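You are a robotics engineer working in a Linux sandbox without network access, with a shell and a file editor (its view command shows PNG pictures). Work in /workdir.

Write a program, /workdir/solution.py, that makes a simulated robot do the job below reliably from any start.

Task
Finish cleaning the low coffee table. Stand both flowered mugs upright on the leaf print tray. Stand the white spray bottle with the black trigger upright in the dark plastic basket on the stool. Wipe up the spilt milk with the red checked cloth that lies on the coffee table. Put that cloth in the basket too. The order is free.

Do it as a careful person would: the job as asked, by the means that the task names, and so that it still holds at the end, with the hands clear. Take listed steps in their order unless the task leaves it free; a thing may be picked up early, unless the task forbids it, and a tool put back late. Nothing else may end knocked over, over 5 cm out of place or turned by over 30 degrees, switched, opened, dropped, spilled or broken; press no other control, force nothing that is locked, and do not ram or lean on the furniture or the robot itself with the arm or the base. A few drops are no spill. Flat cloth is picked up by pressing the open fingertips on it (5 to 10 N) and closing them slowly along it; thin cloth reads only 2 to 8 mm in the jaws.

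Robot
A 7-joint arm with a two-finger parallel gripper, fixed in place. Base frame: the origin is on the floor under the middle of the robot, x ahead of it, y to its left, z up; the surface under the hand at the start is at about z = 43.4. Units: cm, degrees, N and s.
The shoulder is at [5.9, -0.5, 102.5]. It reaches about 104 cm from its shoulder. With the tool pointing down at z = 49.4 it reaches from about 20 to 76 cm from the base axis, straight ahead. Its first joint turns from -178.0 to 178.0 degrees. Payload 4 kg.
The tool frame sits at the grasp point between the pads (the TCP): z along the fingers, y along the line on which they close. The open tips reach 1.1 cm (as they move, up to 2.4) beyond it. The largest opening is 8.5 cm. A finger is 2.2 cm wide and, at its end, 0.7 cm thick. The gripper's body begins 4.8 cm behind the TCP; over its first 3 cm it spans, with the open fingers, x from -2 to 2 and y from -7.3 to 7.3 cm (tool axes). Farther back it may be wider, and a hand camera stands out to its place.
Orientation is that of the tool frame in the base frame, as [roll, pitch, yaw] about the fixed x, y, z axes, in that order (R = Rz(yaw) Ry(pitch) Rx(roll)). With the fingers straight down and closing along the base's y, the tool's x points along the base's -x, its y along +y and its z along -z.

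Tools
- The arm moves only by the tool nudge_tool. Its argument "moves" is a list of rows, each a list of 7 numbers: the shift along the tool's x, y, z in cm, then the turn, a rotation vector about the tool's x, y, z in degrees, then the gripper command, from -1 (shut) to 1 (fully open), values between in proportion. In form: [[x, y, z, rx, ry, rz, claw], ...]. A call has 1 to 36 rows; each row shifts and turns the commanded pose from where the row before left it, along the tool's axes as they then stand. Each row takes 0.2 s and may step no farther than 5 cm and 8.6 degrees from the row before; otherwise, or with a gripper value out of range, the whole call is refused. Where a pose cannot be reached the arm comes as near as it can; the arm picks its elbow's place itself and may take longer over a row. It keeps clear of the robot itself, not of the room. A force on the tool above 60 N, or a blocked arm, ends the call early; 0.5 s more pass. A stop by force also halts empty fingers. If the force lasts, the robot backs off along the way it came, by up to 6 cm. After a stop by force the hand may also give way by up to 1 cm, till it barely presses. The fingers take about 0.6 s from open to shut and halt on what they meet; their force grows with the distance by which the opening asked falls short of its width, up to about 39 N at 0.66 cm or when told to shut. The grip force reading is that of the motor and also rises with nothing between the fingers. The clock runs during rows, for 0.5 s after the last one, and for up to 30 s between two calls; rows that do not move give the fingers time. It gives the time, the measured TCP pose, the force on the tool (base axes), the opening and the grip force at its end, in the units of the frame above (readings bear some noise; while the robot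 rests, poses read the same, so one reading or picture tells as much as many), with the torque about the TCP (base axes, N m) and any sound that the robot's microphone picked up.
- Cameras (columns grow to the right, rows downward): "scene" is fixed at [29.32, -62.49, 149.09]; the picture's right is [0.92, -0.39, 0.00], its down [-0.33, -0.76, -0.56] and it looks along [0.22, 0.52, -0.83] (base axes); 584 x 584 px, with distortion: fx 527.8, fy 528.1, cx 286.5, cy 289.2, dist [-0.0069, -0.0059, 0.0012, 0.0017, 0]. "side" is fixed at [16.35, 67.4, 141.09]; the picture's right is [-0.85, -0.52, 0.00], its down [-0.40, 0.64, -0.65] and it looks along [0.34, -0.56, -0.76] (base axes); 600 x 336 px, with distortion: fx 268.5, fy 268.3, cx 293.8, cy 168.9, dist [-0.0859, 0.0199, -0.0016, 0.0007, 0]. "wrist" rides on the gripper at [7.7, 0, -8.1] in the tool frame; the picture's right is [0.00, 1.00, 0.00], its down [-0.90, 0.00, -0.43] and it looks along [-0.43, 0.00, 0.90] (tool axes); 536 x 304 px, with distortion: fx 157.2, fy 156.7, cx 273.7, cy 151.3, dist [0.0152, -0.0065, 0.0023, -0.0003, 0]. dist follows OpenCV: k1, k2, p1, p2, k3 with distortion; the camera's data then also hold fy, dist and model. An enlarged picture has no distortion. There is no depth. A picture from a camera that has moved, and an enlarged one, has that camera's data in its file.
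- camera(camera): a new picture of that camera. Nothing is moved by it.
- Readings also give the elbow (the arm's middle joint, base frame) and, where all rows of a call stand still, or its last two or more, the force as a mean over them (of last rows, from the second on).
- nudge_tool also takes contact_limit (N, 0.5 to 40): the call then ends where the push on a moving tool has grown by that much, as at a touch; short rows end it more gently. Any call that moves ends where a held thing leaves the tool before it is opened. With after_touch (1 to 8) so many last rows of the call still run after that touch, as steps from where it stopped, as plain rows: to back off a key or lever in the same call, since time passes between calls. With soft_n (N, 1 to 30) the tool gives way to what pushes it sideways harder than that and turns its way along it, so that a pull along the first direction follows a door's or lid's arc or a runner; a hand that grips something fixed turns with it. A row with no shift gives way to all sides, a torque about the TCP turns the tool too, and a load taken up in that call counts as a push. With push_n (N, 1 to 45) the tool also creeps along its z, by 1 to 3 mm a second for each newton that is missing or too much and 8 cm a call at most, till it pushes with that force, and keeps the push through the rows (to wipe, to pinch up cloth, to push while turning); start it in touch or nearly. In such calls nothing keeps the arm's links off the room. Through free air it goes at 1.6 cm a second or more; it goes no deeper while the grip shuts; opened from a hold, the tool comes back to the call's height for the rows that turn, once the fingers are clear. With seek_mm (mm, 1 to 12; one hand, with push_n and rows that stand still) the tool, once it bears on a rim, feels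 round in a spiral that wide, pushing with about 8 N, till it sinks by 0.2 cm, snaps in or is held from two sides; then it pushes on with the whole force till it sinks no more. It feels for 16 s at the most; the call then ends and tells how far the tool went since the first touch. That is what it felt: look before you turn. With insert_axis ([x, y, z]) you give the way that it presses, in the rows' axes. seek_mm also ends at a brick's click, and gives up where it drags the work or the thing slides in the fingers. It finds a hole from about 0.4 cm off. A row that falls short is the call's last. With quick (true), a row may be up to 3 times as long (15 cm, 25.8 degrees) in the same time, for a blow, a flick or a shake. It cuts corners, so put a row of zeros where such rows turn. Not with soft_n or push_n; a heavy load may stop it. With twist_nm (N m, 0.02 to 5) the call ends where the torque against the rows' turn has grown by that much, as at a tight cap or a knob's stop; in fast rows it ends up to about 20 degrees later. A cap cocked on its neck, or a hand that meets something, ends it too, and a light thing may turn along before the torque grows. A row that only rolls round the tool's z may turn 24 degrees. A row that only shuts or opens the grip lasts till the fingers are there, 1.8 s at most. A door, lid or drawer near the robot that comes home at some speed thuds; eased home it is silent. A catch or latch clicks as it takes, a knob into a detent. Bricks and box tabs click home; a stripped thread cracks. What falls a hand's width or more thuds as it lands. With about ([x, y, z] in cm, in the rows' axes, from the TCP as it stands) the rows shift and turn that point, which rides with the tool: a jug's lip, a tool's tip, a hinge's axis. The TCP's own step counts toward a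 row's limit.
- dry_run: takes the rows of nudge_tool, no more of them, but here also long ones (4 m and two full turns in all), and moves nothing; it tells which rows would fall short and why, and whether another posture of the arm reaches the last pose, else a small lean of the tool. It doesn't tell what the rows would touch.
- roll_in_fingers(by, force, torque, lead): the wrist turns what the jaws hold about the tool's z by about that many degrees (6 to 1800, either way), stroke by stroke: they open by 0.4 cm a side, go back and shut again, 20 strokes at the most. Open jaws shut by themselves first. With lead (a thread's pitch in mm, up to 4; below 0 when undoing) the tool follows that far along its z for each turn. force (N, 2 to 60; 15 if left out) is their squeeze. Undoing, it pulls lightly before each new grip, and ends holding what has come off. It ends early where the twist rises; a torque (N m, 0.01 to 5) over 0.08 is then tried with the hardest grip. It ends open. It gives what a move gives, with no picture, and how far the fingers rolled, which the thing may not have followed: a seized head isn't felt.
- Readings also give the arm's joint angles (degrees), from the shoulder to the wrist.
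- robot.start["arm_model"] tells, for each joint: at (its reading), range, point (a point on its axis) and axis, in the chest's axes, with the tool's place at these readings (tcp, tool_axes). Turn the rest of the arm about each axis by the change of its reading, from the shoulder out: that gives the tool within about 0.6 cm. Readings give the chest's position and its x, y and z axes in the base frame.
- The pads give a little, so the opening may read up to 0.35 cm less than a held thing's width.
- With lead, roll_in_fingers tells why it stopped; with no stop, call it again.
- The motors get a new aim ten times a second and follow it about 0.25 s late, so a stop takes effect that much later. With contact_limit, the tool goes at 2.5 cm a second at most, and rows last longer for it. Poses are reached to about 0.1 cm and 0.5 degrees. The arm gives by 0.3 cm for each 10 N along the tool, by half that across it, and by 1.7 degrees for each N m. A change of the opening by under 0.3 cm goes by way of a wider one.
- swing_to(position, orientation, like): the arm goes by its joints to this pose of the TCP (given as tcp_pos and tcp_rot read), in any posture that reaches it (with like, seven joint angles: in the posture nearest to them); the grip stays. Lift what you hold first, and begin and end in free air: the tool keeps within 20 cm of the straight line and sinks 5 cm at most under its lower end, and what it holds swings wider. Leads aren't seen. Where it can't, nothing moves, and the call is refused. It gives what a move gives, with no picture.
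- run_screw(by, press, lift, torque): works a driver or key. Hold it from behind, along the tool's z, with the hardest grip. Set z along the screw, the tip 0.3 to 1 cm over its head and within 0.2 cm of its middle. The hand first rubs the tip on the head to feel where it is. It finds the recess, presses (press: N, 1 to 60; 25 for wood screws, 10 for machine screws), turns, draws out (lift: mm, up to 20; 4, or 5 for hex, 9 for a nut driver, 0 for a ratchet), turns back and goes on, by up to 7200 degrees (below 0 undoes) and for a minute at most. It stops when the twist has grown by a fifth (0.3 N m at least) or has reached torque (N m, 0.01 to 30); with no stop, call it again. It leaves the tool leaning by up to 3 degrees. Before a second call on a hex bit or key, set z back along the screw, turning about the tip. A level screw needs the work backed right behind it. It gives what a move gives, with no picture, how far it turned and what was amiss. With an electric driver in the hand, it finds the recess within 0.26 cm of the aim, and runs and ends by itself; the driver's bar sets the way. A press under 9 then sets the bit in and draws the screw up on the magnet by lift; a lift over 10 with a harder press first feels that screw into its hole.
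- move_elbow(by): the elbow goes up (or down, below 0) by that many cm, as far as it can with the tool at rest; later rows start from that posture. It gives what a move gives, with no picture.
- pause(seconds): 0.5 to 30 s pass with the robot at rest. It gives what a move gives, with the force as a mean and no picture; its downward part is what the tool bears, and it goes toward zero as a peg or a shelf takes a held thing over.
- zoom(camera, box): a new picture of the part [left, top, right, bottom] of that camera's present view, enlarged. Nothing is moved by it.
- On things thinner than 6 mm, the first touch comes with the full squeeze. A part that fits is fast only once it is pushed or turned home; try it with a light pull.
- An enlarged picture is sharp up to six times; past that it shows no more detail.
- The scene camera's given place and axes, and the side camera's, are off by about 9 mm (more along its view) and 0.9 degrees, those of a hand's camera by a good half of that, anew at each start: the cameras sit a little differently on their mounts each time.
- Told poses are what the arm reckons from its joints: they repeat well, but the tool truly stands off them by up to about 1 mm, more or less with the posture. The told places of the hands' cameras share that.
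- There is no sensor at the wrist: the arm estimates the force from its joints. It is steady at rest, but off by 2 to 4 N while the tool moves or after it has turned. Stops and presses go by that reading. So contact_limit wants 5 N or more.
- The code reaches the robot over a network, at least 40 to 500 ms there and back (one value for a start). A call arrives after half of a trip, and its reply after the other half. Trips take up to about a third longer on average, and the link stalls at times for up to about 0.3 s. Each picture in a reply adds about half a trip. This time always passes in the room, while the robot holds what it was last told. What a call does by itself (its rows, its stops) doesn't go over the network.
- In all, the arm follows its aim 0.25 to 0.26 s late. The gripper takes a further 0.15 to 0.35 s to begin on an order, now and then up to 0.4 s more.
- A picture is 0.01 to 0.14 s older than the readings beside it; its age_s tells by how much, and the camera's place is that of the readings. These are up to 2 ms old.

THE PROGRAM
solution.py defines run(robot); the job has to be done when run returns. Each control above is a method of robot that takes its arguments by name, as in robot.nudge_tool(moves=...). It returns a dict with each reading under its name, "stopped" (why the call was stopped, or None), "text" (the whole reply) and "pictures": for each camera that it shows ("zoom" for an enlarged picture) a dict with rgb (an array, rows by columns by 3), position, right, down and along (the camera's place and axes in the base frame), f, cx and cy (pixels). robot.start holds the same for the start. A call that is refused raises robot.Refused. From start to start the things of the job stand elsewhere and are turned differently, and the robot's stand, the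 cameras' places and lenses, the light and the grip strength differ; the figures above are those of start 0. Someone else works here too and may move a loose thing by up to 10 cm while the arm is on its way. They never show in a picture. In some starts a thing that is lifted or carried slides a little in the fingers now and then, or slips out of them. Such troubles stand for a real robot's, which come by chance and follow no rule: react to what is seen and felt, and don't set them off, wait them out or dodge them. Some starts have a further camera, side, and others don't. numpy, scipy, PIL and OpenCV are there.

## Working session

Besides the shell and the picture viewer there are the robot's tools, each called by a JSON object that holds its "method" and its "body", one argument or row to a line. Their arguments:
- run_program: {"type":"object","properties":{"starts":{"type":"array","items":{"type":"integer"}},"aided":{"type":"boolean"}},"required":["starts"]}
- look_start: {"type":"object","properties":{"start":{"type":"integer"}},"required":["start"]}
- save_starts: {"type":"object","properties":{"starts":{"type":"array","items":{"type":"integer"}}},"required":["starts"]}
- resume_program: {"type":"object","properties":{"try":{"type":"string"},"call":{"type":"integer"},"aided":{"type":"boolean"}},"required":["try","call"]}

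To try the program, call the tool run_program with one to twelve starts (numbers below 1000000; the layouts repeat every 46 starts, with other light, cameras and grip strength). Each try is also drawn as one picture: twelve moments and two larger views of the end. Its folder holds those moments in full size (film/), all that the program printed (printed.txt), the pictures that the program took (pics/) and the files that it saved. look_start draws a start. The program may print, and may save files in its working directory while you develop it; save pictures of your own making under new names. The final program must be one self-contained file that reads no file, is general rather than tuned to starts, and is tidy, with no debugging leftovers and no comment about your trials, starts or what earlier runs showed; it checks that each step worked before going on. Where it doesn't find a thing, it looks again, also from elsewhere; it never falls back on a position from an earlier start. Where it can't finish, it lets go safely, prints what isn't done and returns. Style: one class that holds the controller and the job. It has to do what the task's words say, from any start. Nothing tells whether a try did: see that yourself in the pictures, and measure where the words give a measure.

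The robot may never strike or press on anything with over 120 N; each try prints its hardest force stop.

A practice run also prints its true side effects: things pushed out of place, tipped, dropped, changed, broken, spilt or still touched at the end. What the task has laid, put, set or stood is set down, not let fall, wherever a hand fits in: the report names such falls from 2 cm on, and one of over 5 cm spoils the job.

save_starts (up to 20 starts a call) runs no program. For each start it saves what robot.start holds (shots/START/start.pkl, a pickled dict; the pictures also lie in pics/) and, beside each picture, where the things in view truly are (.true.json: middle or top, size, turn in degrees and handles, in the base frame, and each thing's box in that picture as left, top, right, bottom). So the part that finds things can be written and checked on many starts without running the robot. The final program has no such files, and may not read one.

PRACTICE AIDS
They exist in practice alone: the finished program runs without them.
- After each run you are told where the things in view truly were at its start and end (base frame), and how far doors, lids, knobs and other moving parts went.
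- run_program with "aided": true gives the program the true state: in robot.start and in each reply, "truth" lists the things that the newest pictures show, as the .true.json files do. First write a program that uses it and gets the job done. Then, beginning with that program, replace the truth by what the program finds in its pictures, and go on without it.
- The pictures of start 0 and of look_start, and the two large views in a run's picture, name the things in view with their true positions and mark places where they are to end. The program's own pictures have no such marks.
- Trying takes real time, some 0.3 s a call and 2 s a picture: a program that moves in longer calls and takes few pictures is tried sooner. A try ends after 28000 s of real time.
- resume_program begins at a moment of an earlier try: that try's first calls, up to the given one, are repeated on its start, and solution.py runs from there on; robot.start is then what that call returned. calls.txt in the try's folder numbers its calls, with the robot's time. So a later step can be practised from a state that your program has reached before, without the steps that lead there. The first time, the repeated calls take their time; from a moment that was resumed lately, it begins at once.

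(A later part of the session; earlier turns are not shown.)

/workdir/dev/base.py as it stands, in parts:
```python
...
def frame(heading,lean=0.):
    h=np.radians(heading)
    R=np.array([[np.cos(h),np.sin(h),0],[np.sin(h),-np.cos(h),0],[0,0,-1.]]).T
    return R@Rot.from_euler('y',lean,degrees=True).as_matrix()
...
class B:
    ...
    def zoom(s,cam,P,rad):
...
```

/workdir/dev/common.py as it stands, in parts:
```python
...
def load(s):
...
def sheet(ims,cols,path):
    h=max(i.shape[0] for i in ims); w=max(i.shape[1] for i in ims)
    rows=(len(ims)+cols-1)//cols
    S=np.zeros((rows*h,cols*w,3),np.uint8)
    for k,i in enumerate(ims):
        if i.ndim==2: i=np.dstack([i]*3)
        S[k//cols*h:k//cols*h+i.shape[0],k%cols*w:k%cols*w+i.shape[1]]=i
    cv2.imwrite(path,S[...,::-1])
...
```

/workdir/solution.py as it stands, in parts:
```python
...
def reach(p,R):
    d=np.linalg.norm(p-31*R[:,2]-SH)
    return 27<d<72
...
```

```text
go t 45.4 [61.45, -23.32, 80.62] [179.7, -12.2, -22.8] F [3.9, -0.4, -0.7] w 8.51 0.0 j [-21.7, 45.8, 1.8, 86.0, -1.7, 36.0, 1.3] stop None [] 
zoom wrist [177, 17, 369, 209] (306, 536, 3) 250.5 268.9 214.3 None

start 34: the program ran to its end; ended at 51 s after 30 calls; force stops 0; side effects: none; picture: runs/006_start34/film.png
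truly, at the start (base frame, cm): flowered mug middle [69.9, -16.9, 47.7], turned 177.0 degrees; leaf print tray top [39.3, -8.3, 43.7], turned 0.0 degrees; flowered mug middle [74.4, -6.5, 47.7], turned 161.0 degrees; spray bottle middle [33.0, 12.2, 52.0], turned 90.0 degrees; plastic basket top [53.6, 60.1, 45.3], turned -179.0 degrees; checked cloth middle [52.8, 25.2, 43.5], its own corners [[66.2, 11.5, 43.5], [66.6, 37.5, 43.5], [40.3, 38.3, 43.5], [39.9, 12.2, 43.5]], 100% lying open; plastic basket middle [53.6, 60.1, 50.7], turned -179.0 degrees; spray head middle [33.0, 11.4, 54.6], turned 90.0 degrees; black spray nozzle middle [33.0, 6.3, 64.0], turned to 90.0 degrees (shut 0.0, open 90.0); black spray trigger middle [33.0, 7.4, 60.6], turned to -0.0 degrees (shut 0.0, open 22.0)
truly, at the end (base frame, cm): flowered mug middle [69.9, -16.9, 47.7], turned 177.0 degrees; leaf print tray top [39.3, -8.3, 43.7], turned 0.0 degrees; flowered mug middle [74.4, -6.5, 47.7], turned 161.0 degrees; spray bottle middle [33.0, 12.2, 52.0], turned 90.0 degrees; plastic basket top [53.6, 60.1, 45.3], turned -179.0 degrees; checked cloth middle [52.8, 25.2, 43.5], its own corners [[66.2, 11.5, 43.5], [66.6, 37.5, 43.5], [40.3, 38.3, 43.5], [39.9, 12.2, 43.5]], 100% lying open; plastic basket middle [53.6, 60.1, 50.7], turned -179.0 degrees
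truly, parts that move: black spray nozzle turns from 0 (shut) to 90 (open) degrees: 90 at the start, 90 to 90 on the way, 90 at the end; black spray trigger turns from 0 (shut) to 22 (open) degrees: -0 at the start, -0 to -0 on the way, -0 at the end
, 71.8] F [0.8, 0.5, 2.3] w 8.53 0.1 j [72.0, 29.3, 0.0, 94.1, 0.1, 41.4, -0.2] stop None [] 
go t 11.1 [50.53, 32.3, 92.09] [-179.9, -14.7, 36.0] F [0.7, 1.9, 3.4] w 8.53 0.1 j [42.2, 29.6, 9.7, 93.6, -7.7, 42.7, 6.7] stop None [] 
go t 13.9 [61.01, 0.03, 92.17] [179.9, -14.9, -0.2] F [0.0, 0.0, 3.8] w 8.53 0.1 j [13.2, 29.9, 19.9, 94.1, -15.2, 43.3, 12.5] stop None [] 
go t 16.9 [50.53, -32.37, 92.1] [-179.6, -15.3, -35.8] F [2.1, 1.4, 3.4] w 8.53 0.1 j [-17.4, 30.9, 28.9, 94.7, -23.4, 44.4, 20.1] stop None [] 
go t 20.5 [23.07, -52.17, 92.24] [180.0, -15.2, -72.3] F [2.3, 0.7, 3.5] w 8.53 0.1 j [-46.8, 32.5, 38.9, 95.1, -30.0, 46.5, 24.7] stop None [] 
go t 24.6 [52.06, -39.85, 92.02] [179.7, -15.0, -40.6] F [1.6, 1.1, 4.4] w 8.53 0.0 j [-23.3, 38.4, 30.6, 81.7, -25.4, 51.0, 19.0] stop None [] 
go t 28.3 [72.37, -11.12, 71.59] [-180.0, -12.1, -94.2] F [1.9, 1.2, 2.7] w 8.53 0.2 j [11.2, 74.6, 45.7, 50.2, -34.9, 65.9, -74.2] stop None [] 
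zoom wrist [219, 58, 329, 168] (306, 536, 3) 436.4 267.0 259.6 None
go t 32.1 [66.02, -15.41, 71.29] [179.9, -12.1, -14.4] F [1.6, 1.2, 3.2] w 8.53 0.0 j [-6.5, 57.1, 14.3, 83.5, -23.9, 29.9, 18.4] stop None [] 
zoom wrist [218, 56, 330, 168] (306, 536, 3) 428.5 267.0 260.5 None
go t 36.0 [69.53, -22.35, 71.58] [-179.8, -12.3, 65.3] F [1.1, 2.3, 2.6] w 8.53 0.0 j [-28.7, 70.7, -10.5, 48.2, -2.8, 61.8, 91.8] stop None [] 
zoom wrist [218, 58, 328, 169] (306, 536, 3) 432.5 269.7 257.4 None
go t 39.6 [70.35, -6.64, 71.37] [180.0, -12.0, -5.6] F [0.5, 1.6, 3.2] w 8.53 0.1 j [0.8, 59.5, 13.2, 76.5, -20.3, 34.1, 15.0] stop None [] 
zoom wrist [200, 40, 345, 185] (306, 536, 3) 331.4 270.3 235.1 None
go t 42.4 [36.85, -7.56, 75.96] [179.8, -8.5, -14.0] F [2.9, 0.5, 3.6] w 8.53 0.0 j [-13.8, 33.1, -0.1, 139.2, -23.6, -0.8, 23.4] stop None [] 
zoom wrist [185, 30, 362, 207] (306, 536, 3) 271.8 268.2 210.1 None
go t 44.8 [34.42, 12.83, 80.96] [-179.7, -7.8, 24.2] F [1.1, 0.1, 2.4] w 8.53 0.0 j [30.0, 22.9, 8.1, 137.6, -17.3, 12.4, 18.2] stop None [] 
zoom wrist [203, 73, 345, 214] (306, 536, 3) 341.1 267.3 170.3 None
go t 46.9 [47.66, 22.43, 80.43] [-179.9, -11.7, 28.1] F [1.4, 2.2, 3.9] w 8.53 0.1 j [36.3, 34.7, 11.7, 112.7, -18.6, 22.3, 17.4] stop None [] 
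zoom wrist [176, 15, 371, 210] (306, 536, 3) 246.7 268.1 214.2 None
go t 50.1 [49.83, 55.52, 80.46] [179.7, -12.2, 51.9] F [2.2, 1.2, 1.9] w 8.53 0.0 j [56.6, 58.6, 11.9, 57.6, -12.5, 52.6, 7.0] stop None [] 
zoom wrist [177, 17, 370, 210] (306, 536, 3) 249.3 268.1 213.3 None
```

```bash
cd /workdir
ls runs/006_start1; cd dev; cat >> common.py <<'E'
STARTS=[1,3,4,5,9,12,15,17,18,22,23,34]
def data(s): return pickle.load(open(f'/workdir/runs/006_start{s}/data.pkl','rb'))
def gam(i,g=.7): return (255*(np.clip(i,0,255)/255.)**g).astype(np.uint8)
E
python3 -c "
from common import *
ims=[]
for s in [1,5,18,22]:
    D=data(s)
    sv=[d for d in D if d['tag']=='survey']
    ims+=[gam(d['pic']['rgb'],.8) for d in sv[1:4]]
sheet(ims,3,'a.png')
ims=[gam(d['pic']['rgb'][:,70:466],.7) for s in STARTS for d in data(s) if d['tag']=='basket']
sheet(ims,4,'b.png')
"
```

```text
calls.txt
data.pkl
film
film.png
pics
printed.txt
solution.py
```

View /workdir/dev/a.png

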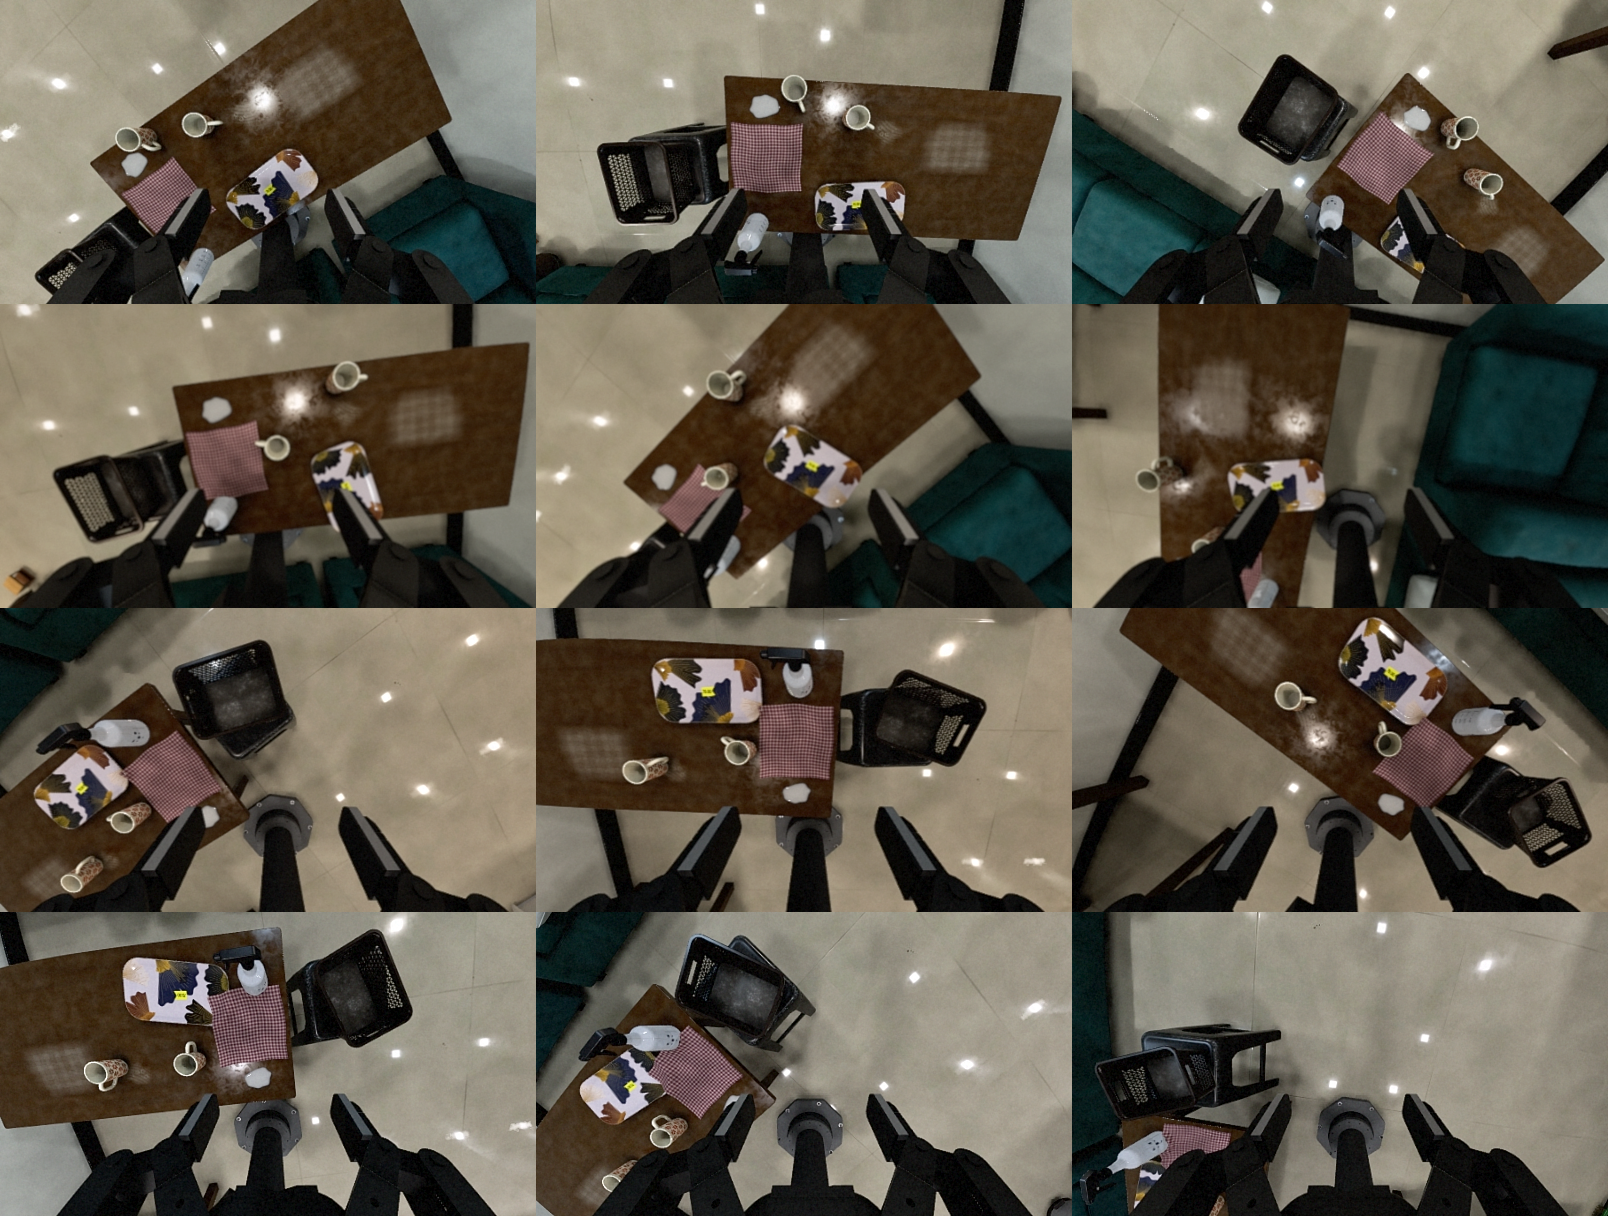

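View /workdir/dev/b.png

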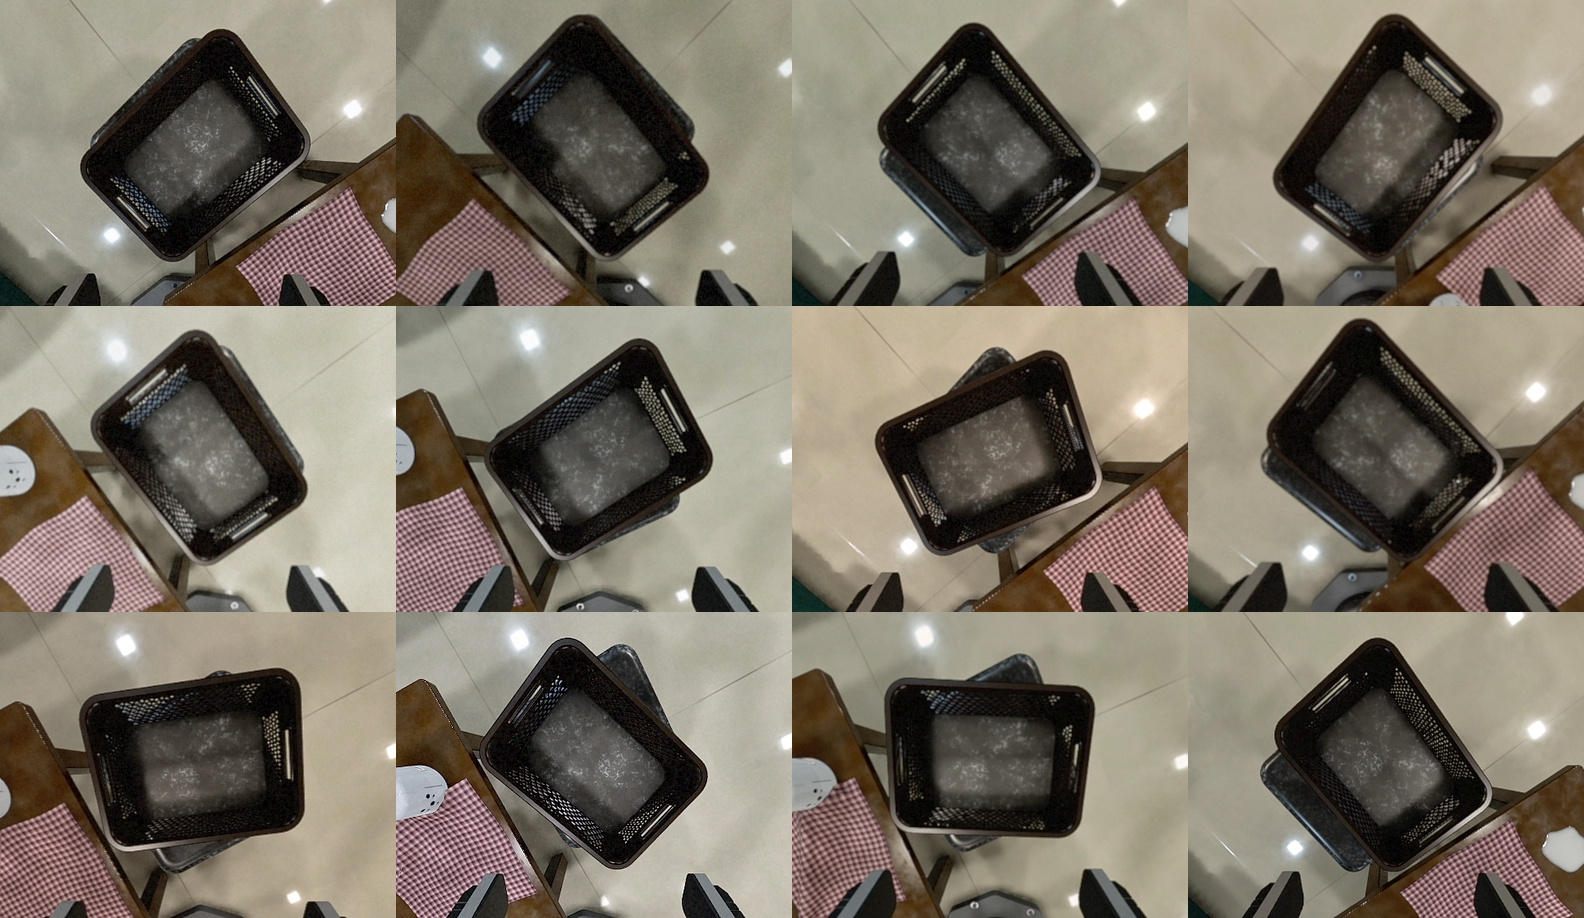

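```bash
cd /workdir
mkdir -p dev/src && cat > dev/src/geom.py <<'E'
"""Clear the coffee table: mugs onto the tray, spray bottle into the basket,
milk wiped up with the cloth, cloth into the basket.

Lengths are in cm and angles in degrees, in the robot's base frame.
"""
from types import SimpleNamespace

import cv2
import numpy as np
from scipy import ndimage
from scipy.optimize import least_squares
from scipy.spatial.transform import Rotation

# The things.
TABLE_Z = 43.4
MUG_RADIUS, MUG_HEIGHT, HANDLE_REACH = 3.65, 8.5, 7.55
BOTTLE_RADIUS, BOTTLE_HEIGHT, HEAD_WIDTH = 4.4, 21.6, 1.9
TRAY_RIM_Z, TRAY_FLOOR_Z, TRAY_FLOOR = 45.0, 43.7, (13.5, 6.8)
BASKET_RIM_Z, BASKET_FLOOR_Z, BASKET_FLOOR = 56.5, 45.3, (10.7, 7.3)

# The arm and the hand.
SHOULDER = np.array([6.0, 0.0, 102.5])
HAND_LENGTH = 31.0
WRIST_NEAR, WRIST_FAR = 26.0, 72.6
HAND_CAMERA = np.array([7.7, 0.0, -8.1])
FULL_OPENING = 8.5
UP = np.array([0.0, 0.0, 1.0])


# ---------------------------------------------------------------- geometry

def wrap(angle):
    return (angle + 180.0) % 360.0 - 180.0


def unit(angle):
    """Level unit vector(s) of a direction."""
    angle = np.radians(angle)
    return np.stack([np.cos(angle), np.sin(angle)], -1)


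def bearing(vector):
    return float(np.degrees(np.arctan2(vector[1], vector[0])))


def norm(vectors):
    return np.linalg.norm(vectors, axis=-1)


def turned(points, angle):
    """Level points turned about the origin."""
    cos, sin = unit(angle)
    return np.asarray(points, float) @ np.array([[cos, sin], [-sin, cos]])


def at_height(points, z):
    points = np.asarray(points, float)[..., :2]
    return np.concatenate([points, np.broadcast_to(z, points.shape[:-1])[..., None]], -1)


def polar(point):
    """Distance and bearing of a point as seen from the shoulder."""
    offset = np.asarray(point)[:2] - SHOULDER[:2]
    return float(norm(offset)), bearing(offset)


def from_polar(distance, angle):
    return SHOULDER[:2] + distance * unit(angle)


def pose(point, heading, lean=0.0, tilt=0.0):
    """A hand pose. The camera side faces `heading`; from straight down, the
    fingers swing that way by `lean` and sideways by `tilt`."""
    return np.array([*point, heading, lean, tilt], float)


def axes(hand):
    """Rotation matrix of a hand pose."""
    heading, lean, tilt = hand[3:]
    return Rotation.from_euler("ZXY", [heading, 180.0 + tilt, lean], degrees=True).as_matrix()


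def pose_of(point, matrix):
    heading, tilt, lean = Rotation.from_matrix(matrix * [1, -1, -1]).as_euler("ZXY", degrees=True)
    return pose(point, heading, -lean, tilt)


def raised(hand, z):
    return np.r_[hand[:2], z, hand[3:]]


def wrist_of(hand):
    return hand[:3] - HAND_LENGTH * axes(hand)[:, 2]


def twist(hand):
    """Heading of the hand against the direction in which the arm stretches."""
    return wrap(hand[3] - polar(hand)[1])


def strain(hand):
    """How awkward a pose is for the arm; infinite when out of reach."""
    wrist = wrist_of(hand)
    stretch = norm(wrist - SHOULDER)
    if not WRIST_NEAR < stretch < WRIST_FAR or polar(wrist)[0] < 22 or abs(twist(hand)) > 125:
        return np.inf
    return (twist(hand) / 70) ** 2 + 0.4 * max(0.0, stretch - 70) + 0.4 * max(0.0, 30 - stretch)


def within_reach(hand):
    """The pose, shifted along the arm if the wrist could not get there."""
    hand = hand.copy()
    offset = wrist_of(hand) - SHOULDER
    stretch = np.clip(norm(offset), WRIST_NEAR, WRIST_FAR)
    level = np.sqrt(max(stretch ** 2 - offset[2] ** 2, 1.0))
    hand[:2] += offset[:2] * (level / norm(offset[:2]) - 1)
    return hand


def arc(start, end):
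    """Poses along a way that bends round the robot."""
    first, last = (np.array([*polar(h), h[2], twist(h), h[4], h[5]]) for h in (start, end))
    way = [within_reach(pose([*from_polar(distance, angle), z], angle + turn, lean, tilt))
           for distance, angle, z, turn, lean, tilt in np.linspace(first, last, 25)[1:-1]]
    return [start, *way, end]


def hand_balls(opening):
    """Balls (x, y, z, radius) in the tool frame that cover the hand."""
    side = [(0, opening / 2 + 0.3, 0.5, 1.1), (0, opening / 2 + 0.6, -1.5, 1.3),
            (0, opening / 2 + 1.3, -3.5, 1.6), (0, 3.2 + opening / 4, -6.6, 2.1),
            (0, 4.0, -9.0, 2.4), (5.5, 2.8, -16.0, 2.6)]
    middle = [(0, 0, -9.5, 4.0), (0, 0, -14, 4.6), (0, 0, -20, 4.8), (0, 0, -26, 4.8),
              (8.3, 0, -9.3, 3.2), (-5.5, 0, -13.0, 3.0)]
    return np.array(side + [(x, -y, z, r) for x, y, z, r in side] + middle)


def posts(thing):
    """Upright cylinders (x, y, radius, top) that cover a thing."""
    if thing.kind == "basket":
        walls = thing.xy + turned(rounded_box(12.7, 9.3, 2.0, 2.0)[0], thing.yaw)
        return [(*point, 0.7, BASKET_RIM_Z) for point in walls]
    parts = {"mug": [(0, MUG_RADIUS, MUG_HEIGHT), (4.8, 0.9, 7.8), (6.7, 0.9, 7.6)],
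             "bottle": [(0, BOTTLE_RADIUS, 12.5), (-2.2, 1.4, BOTTLE_HEIGHT), (0, 1.7, BOTTLE_HEIGHT),
                        (2.8, 1.3, BOTTLE_HEIGHT), (5.2, 1.3, BOTTLE_HEIGHT)]}[thing.kind]
    return [(*(thing.xy + out * unit(thing.yaw)), radius, thing.z + top) for out, radius, top in parts]


def clearance(hand, opening, obstacles):
    """Smallest gap between the hand and a list of posts."""
    if not len(obstacles):
        return np.inf
    balls, obstacles = hand_balls(opening), np.asarray(obstacles)
    centres = hand[:3] + balls[:, :3] @ axes(hand).T
    beside = norm(centres[:, None, :2] - obstacles[:, :2]) - obstacles[:, 2]
    above = centres[:, None, 2] - obstacles[:, 3]
    return float((np.hypot(beside.clip(0), above.clip(0)) - balls[:, 3:]).min())


def crowding(gap):
    """Cost of passing something with this gap."""
    return 2.0 * max(0.0, 2.0 - gap) ** 2 + (30.0 if gap < 0.3 else 0.0)


def rounded_box(half_length, half_width, corner, spacing):
    """Evenly spaced points and outward normals round a rounded rectangle."""
    angles = np.concatenate([np.linspace(q, q + 90, 16) for q in (0, 90, 180, 270)])
    signs = np.repeat([(1, 1), (-1, 1), (-1, -1), (1, -1)], 16, 0)
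    normals = unit(angles)
    ring = np.hstack([signs * (half_length - corner, half_width - corner) + corner * normals, normals])
    ring = np.vstack([ring, ring[:1]])
    run = np.r_[0, np.cumsum(norm(np.diff(ring[:, :2], axis=0)))]
    marks = np.linspace(0, run[-1], int(run[-1] / spacing), endpoint=False)
    ring = np.stack([np.interp(marks, run, column) for column in ring.T], -1)
    return ring[:, :2], ring[:, 2:]

E
cat > dev/src/devlog.py <<'E'

import pickle, sys as _sys, time as _time
class Spy:
    def __init__(s, robot):
        s._r = robot; s.start = robot.start; s.Refused = robot.Refused
        s.f = open('log.txt', 'w'); s.D = []; s.last = robot.start; s.n = 0; s.seen = {}
        for c, p in robot.start.get('pictures', {}).items(): s.keep('start_' + c, p, robot.start, c)
    def keep(s, tag, p, o, cam):
        s.D.append(dict(n=s.n, tag=tag, cam=cam, pic=dict(p), reading={k: v for k, v in s.last.items() if k not in ('pictures', 'truth')}, truth=o.get('truth')))
    def note(s, *a):
        print('   #', *a, file=s.f, flush=True)
    def __getattr__(s, name):
        def call(**kw):
            fr = _sys._getframe(1); st = []
            while fr and fr.f_code.co_name != 'run':
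                st.append(fr.f_code.co_name); fr = fr.f_back
            tag = '/'.join(st[::-1])
            try: o = getattr(s._r, name)(**kw)
            except s.Refused as e:
                print('REFUSED', name, tag, e, file=s.f, flush=True); raise
            s.n += 1
            opt = {k: v for k, v in kw.items() if k not in ('moves', 'position', 'orientation', 'like')}
            if 'tcp_pos' in o and name != 'camera':
                s.last = o
                known = ('time', 'tcp_', 'force', 'moment', 'gripper_', 'joint', 'elbow', 'chest')
                extra = [l for l in o['text'].split('\n') if not l.startswith(known)]
                print(s.n, tag, len(kw.get('moves', [])), opt or '', 't', o['time'], o['tcp_pos'], o['tcp_rot'], 'F', o['force'], 'w', o['gripper_width'], o['gripper_force'], 'j', [round(j) for j in o['joint angles']], '|'.join(extra), file=s.f, flush=True)
            else:
                print(s.n, tag, name, opt, o['text'][:200] if name == 'dry_run' else '', file=s.f, flush=True)
            for c, p in o.get('pictures', {}).items(): s.keep(tag, p, o, kw.get('camera', c))
            return o
        return call
    def close(s):
        pickle.dump(s.D, open('data.pkl', 'wb'))
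E
cat > dev/src/aided.py <<'E'

class Job:
    def __init__(s, robot):
        s.robot=robot; s.reading=robot.start; s.claw=1.0; s.aim=s.measured()
        w=robot.start['pictures']['wrist']; s.cams=robot.start['pictures']
        s.T={}
    def measured(s):
        return pose_of(s.reading['tcp_pos'], Rotation.from_euler('xyz', s.reading['tcp_rot'], degrees=True).as_matrix())
    def follow(s, way, speed=22., turn=40., **kw):
        way=np.array([s.aim,*way]); way[:,3]=np.unwrap(way[:,3],period=360)
        d=np.diff(way,axis=0)
        cost=np.maximum(norm(d[:,:3])/speed,norm(d[:,3:])/turn)/0.2
        run=np.r_[0,np.cumsum(cost+1e-9)]
        n=max(1,int(np.ceil(run[-1])))
        steps=np.ones(n) if speed<5 else np.convolve(np.ones(n),np.ones(3))
        marks=np.r_[0,np.cumsum(steps)]/steps.sum()*run[-1]
        P=np.stack([np.interp(marks,run,c) for c in way.T],-1)
        rows=[]
        for a,b in zip(P,P[1:]):
            A=axes(a)
            rows.append(np.r_[A.T@(b[:3]-a[:3]),Rotation.from_matrix(A.T@axes(b)).as_rotvec(degrees=True),s.claw].tolist())
        for i in range(0,len(rows),36):
            s.reading=s.robot.nudge_tool(moves=rows[i:i+36],**kw)
            if s.reading['stopped']: break
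        m=s.measured()
        s.aim=P[-1] if not s.reading['stopped'] and norm(m[:3]-P[-1,:3])<.3 and norm(wrap(m[3:]-P[-1,3:]))<1 else m
        return s.reading['stopped']
    def travel(s, goal, z, speed=22.):
        z=max(z,min(s.aim[2],goal[2]))
        return s.follow([*arc(raised(s.aim,max(z,s.aim[2])),raised(goal,max(z,goal[2]))),goal],speed)
    def grip(s, w, rows=1, **kw):
        c=2*w/8.5-1
        s.reading=s.robot.nudge_tool(moves=[[0]*6+[float(v)] for v in np.r_[np.linspace(s.claw,c,rows+1)[1:],c,c]],**kw); s.claw=c
        return s.reading['gripper_width']
    def truth(s):
        o=s.robot.camera(camera='wrist'); T={'mug':[]}
        for t in o['truth']:
            c=np.array(t.get('centre',t.get('top')))
            k={'flowered mug':'mug','spray bottle':'bottle','leaf print tray':'tray','plastic basket':'basket','checked cloth':'cloth'}.get(t['name'])
            if not k: continue
            th=SimpleNamespace(kind=k,xy=c[:2],yaw=t.get('yaw',0)+{'bottle':180,'basket':90}.get(k,0),z=t.get('foot_top_z',[43.4])[0],tilt=t.get('tilt',0))
            if k=='mug': th.xy=th.xy-1.95*unit(th.yaw); T[k].append(th)
            else: T[k]=th
        if len(T['mug'])<2: 
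            old=s.T.get('mug',[])
            if len(T['mug'])==1 and old: T['mug'].append(max(old,key=lambda m:norm(m.xy-T['mug'][0].xy)))
            else: T['mug']=old
        s.T.update(T)
        s.robot.note([(t.kind,t.xy.round(1).tolist(),t.z,t.yaw,t.tilt) for t in T['mug']+[v for k,v in T.items() if k!='mug']])
    def peek(s,cam,P,rad):
        c=s.cams[cam];d=np.array(P)-c['position'];z=d@c['along']
        u=np.array([c['f']*(d@c['right'])/z+c['cx'],c['f']*(d@c['down'])/z+c['cy']]);r=rad*c['f']/z;H,W=c['rgb'].shape[:2]
        try: s.robot.zoom(camera=cam,box=[int(max(0,u[0]-r)),int(max(0,u[1]-r)),int(min(W,u[0]+r)),int(min(H,u[1]+r))])
        except s.robot.Refused: pass
    def over(s,xy,z):
        r,a=polar(xy);best=[]
        for lean in range(0,41,4):
            for dr in range(-24,25,2):
                h=pose([*from_polar(r+dr,a),z],a,lean);h[:3]-=axes(h)@HAND_CAMERA
                best.append((abs(lean-12)*.25+abs(dr)+strain(h)+(100 if polar(h)[0]<30 else 0),h))
        s.travel(min(best,key=lambda c:c[0])[1],72)
    def others(s,th): return [p for t in s.T['mug']+[s.T['bottle'],s.T['basket']] if t is not th for p in posts(t)]
    def places(s,th,lean,rel):
        obs=s.others(th);out=[]
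        D=s.T['tray' if th.kind=='mug' else 'basket']
        for side in(1,-1):
            xy=D.xy+side*(6.3 if th.kind=='mug' else 5.2)*unit(D.yaw)
            if th.kind=='mug' and any(norm(m.xy-xy)<8 for m in s.T['mug'] if m is not th): continue
            z=TRAY_FLOOR_Z+5.7 if th.kind=='mug' else BASKET_FLOOR_Z+20.4
            for hd in range(-120,121,10):
                h=pose([*xy,z],polar(xy)[1]+hd,lean);c=strain(h)
                if c==np.inf: continue
                c+=crowding(clearance(h,8.5 if th.kind=='mug' else 5,obs))
                c+=6*max(0,-side*unit(h[3]+rel)@unit(D.yaw))
                out.append((c,h))
        return min(out,key=lambda c:c[0]) if out else (np.inf,None)
    def plan(s,th):
        obs=s.others(th);C=[]
        for lean in range(0,46,5):
            if th.kind=='mug': opts=[(r,0) for r in(-50,-30,-15,0,15,30,50,130,150,165,180,195,210,230)]
            else: opts=[(r,t) for r in(0,180) for t in range(-18,19,1)]
            cand=[]
            for rel,tilt in opts:
                h=pose([*th.xy,th.z+(5.7 if th.kind=='mug' else 20.4)],th.yaw-rel,lean,tilt);c=strain(h)
                if c==np.inf: continue
                c+=crowding(clearance(h,8.5,obs))+lean*.1+abs(tilt)*.5+2*np.sin(np.radians(rel))**2
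                cand.append((c,h,rel))
            for c,h,rel in sorted(cand,key=lambda c:c[0])[:3]:
                C.append((c+s.places(th,lean,rel)[0],h,rel))
        return min(C,key=lambda c:c[0])
    def move(s,kind,xy):
        pick=lambda xy:min(s.T['mug'],key=lambda m:norm(m.xy-xy)) if kind=='mug' else s.T['bottle']
        s.over(xy,81 if kind=='mug' else 90);s.truth()
        for k in range(3):
            th=pick(xy);xy=th.xy
            if th.tilt>10: print('LYING',kind);return True
            c,h,rel=s.plan(th);s.robot.note('plan',round(c,1),h.round(1),rel)
            s.travel(raised(h,h[2]+8),72 if k==0 or kind=='bottle' else 58);s.truth()
            if norm(pick(xy).xy-xy)<.3: break
            print('moved',kind,(pick(xy).xy-xy).round(1))
        s.follow([raised(h,h[2]+4.6)],10)
        if s.follow([h],2.5,contact_limit=12): print('stop on descent',s.aim[2]-h[2])
        s.truth()
        w=s.grip(6.9 if kind=='mug' else 1.5,3 if kind=='mug' else 8);w=s.grip(0);s.truth()
        if kind=='bottle': s.peek('scene',s.aim[:3]-[0,0,5],18)
        def lost(where):
            print('LOST',kind,where,s.reading['stopped'],s.aim.round(1));s.robot.pause(seconds=2);s.truth();s.peek('scene',s.aim[:3]-[0,0,8],22);s.grip(8.5);s.follow([raised(s.aim,max(75,s.aim[2]))]);return False
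        if w<1: return lost('grasp')
        z=h[2]+(11 if kind=='mug' else 15.5)
        if s.follow([raised(h,z)],12): return lost('lift')
        s.truth();th=pick(s.aim[:2]);g=s.places(th,h[4],rel)[1]
        for k in range(3):
            if s.travel(raised(g,z),z,15): return lost('carry')
            s.truth();th=pick(s.aim[:2]);g2=s.places(th,h[4],rel)[1]
            if norm(g2[:2]-g[:2])<.5: break
            print('target moved',kind,(g2-g).round(1));g=g2
        if s.follow([raised(g,g[2]+3)],8): return lost('lower')
        s.truth()
        for k in range(3):
            z0=s.aim[2]
            s.follow([raised(g,g[2]-.6)],1.2,contact_limit=6)
            if s.aim[2]<g[2]+.3 or z0-s.aim[2]<.3: break
        print(kind,'lean',h[4:],'w',w,s.reading['gripper_width'],'touch',round(s.aim[2]-g[2],2))
        s.truth()
        s.grip(8.5 if kind=='mug' else 6,4)
        s.follow([raised(g,g[2]+8)],10);s.claw=1.
        s.over(g[:2],85 if kind=='mug' else 90);s.truth()
        return True
    def work(s):
        a=polar(s.aim)[1];h=pose([*from_polar(55,a),92],a,15)
        s.reading=s.robot.swing_to(position=h[:3].tolist(),orientation=Rotation.from_matrix(axes(h)).as_euler('xyz',degrees=True).tolist(),like=[a,29,0,94,0,42,0]);s.aim=h
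        s.truth()
        for k in range(3):
            if s.move('bottle',s.T['bottle'].xy): break
        for m in list(s.T['mug']):
            for k in range(3):
                if s.move('mug',m.xy if k==0 else s.aim[:2]): break
        cl=[t for t in s.robot.start['truth'] if t['name']=='checked cloth'][0];oc=np.array(cl['own_corners'])[:,:2]
        u=oc[0]+oc[1]-oc[2]-oc[3];u/=norm(u);milk=np.array(cl['centre'][:2])+19.5*u+1.5*turned(u,90)
        s.over(milk,78);s.truth();s.robot.zoom(camera='wrist',box=[194,35,354,195])
        s.over(s.T['cloth'].xy,85);s.truth()
        for k in range(3):
            c=s.T['cloth'].xy;h=pose([*c,50],polar(c)[1])
            s.travel(raised(h,56),72 if k==0 else 56);s.truth()
            if norm(s.T['cloth'].xy-c)>1: print('cloth moved');continue
            s.follow([raised(h,47)],10);s.follow([raised(h,44.3)],2,contact_limit=7)
            w=s.grip(0,16,push_n=8);s.aim=s.measured()
            st=s.follow([raised(h,66)],12);s.truth()
            print('cloth w',w,s.reading['gripper_width'],st)
            if not st and s.reading['gripper_width']>.08: break
            s.grip(8.5)
        best=min((pose([*milk,66],polar(milk)[1],l) for l in range(0,40,5)),key=lambda h:h[4]*.1+strain(pose([*(milk+5*unit(h[3])),46],h[3],h[4])))
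        st=s.travel(best,66,15);s.follow([raised(best,49)],10);s.follow([raised(best,45.7)],2,contact_limit=6)
        th=np.linspace(0,4*360,100);pts=milk+np.minimum(th/(3*360),1)[:,None]*5*unit(th)
        st=s.follow([np.r_[q,s.aim[2:]] for q in [*pts,milk-8*u]],7,push_n=6);print('wipe',best[4],st,s.reading['gripper_width'])
        st=s.follow([raised(s.aim,78)],12);s.truth();s.peek('scene',[*milk,44],15)
        B=s.T['basket'];side=-np.sign((s.T['bottle'].xy-B.xy)@unit(B.yaw));xy=B.xy+side*4.8*unit(B.yaw)
        obs=s.others(None)
        g=min((pose([*xy,53],B.yaw+d,l) for d in(-110,-100,-90,-80,-70,-60,-45,45,60,70,80,90,100,110) for l in range(0,45,5)),key=lambda h:strain(h)+h[4]*.1+crowding(clearance(h,3,obs))+abs(abs(wrap(h[3]-B.yaw))-90)*.05)
        st=s.travel(within_reach(raised(g,78)),78,15);s.truth();s.peek('scene',[*xy,60],24)
        st2=s.follow([raised(g,72),raised(g,58)],8);st3=s.follow([g],2.5,contact_limit=10)
        print('stow',g.round(0),round(clearance(g,3,obs),1),st,st2,st3,s.reading['gripper_width']);s.truth();s.peek('scene',[*xy,55],20)
        s.grip(3,3);s.follow([raised(g,72)],10);s.claw=1.;s.over(B.xy,90);s.truth();s.robot.zoom(camera='wrist',box=[177,16,370,209])
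        for a in(-72,-36,0,36,72)[::1 if s.aim[1]<0 else -1]:
            s.travel(pose([*from_polar(55,a),92],a,15),85);s.truth()
def run(robot):
    spy=Spy(robot)
    try: Job(spy).work()
    finally: spy.close()
E
cat dev/src/geom.py dev/src/devlog.py dev/src/aided.py > solution.py; python3 -c "
import solution as S, numpy as np,sys
sys.path.insert(0,'dev')
from base import frame
print(np.abs(S.axes(S.pose([0,0,0],30,20))-frame(30,20)).max(), S.pose_of([0,0,0],S.axes(S.pose([0,0,0],130,20,-7))))
"
```

```text
1.249000902703301e-16 [  0.   0.   0. 130.  20.  -7.]
```

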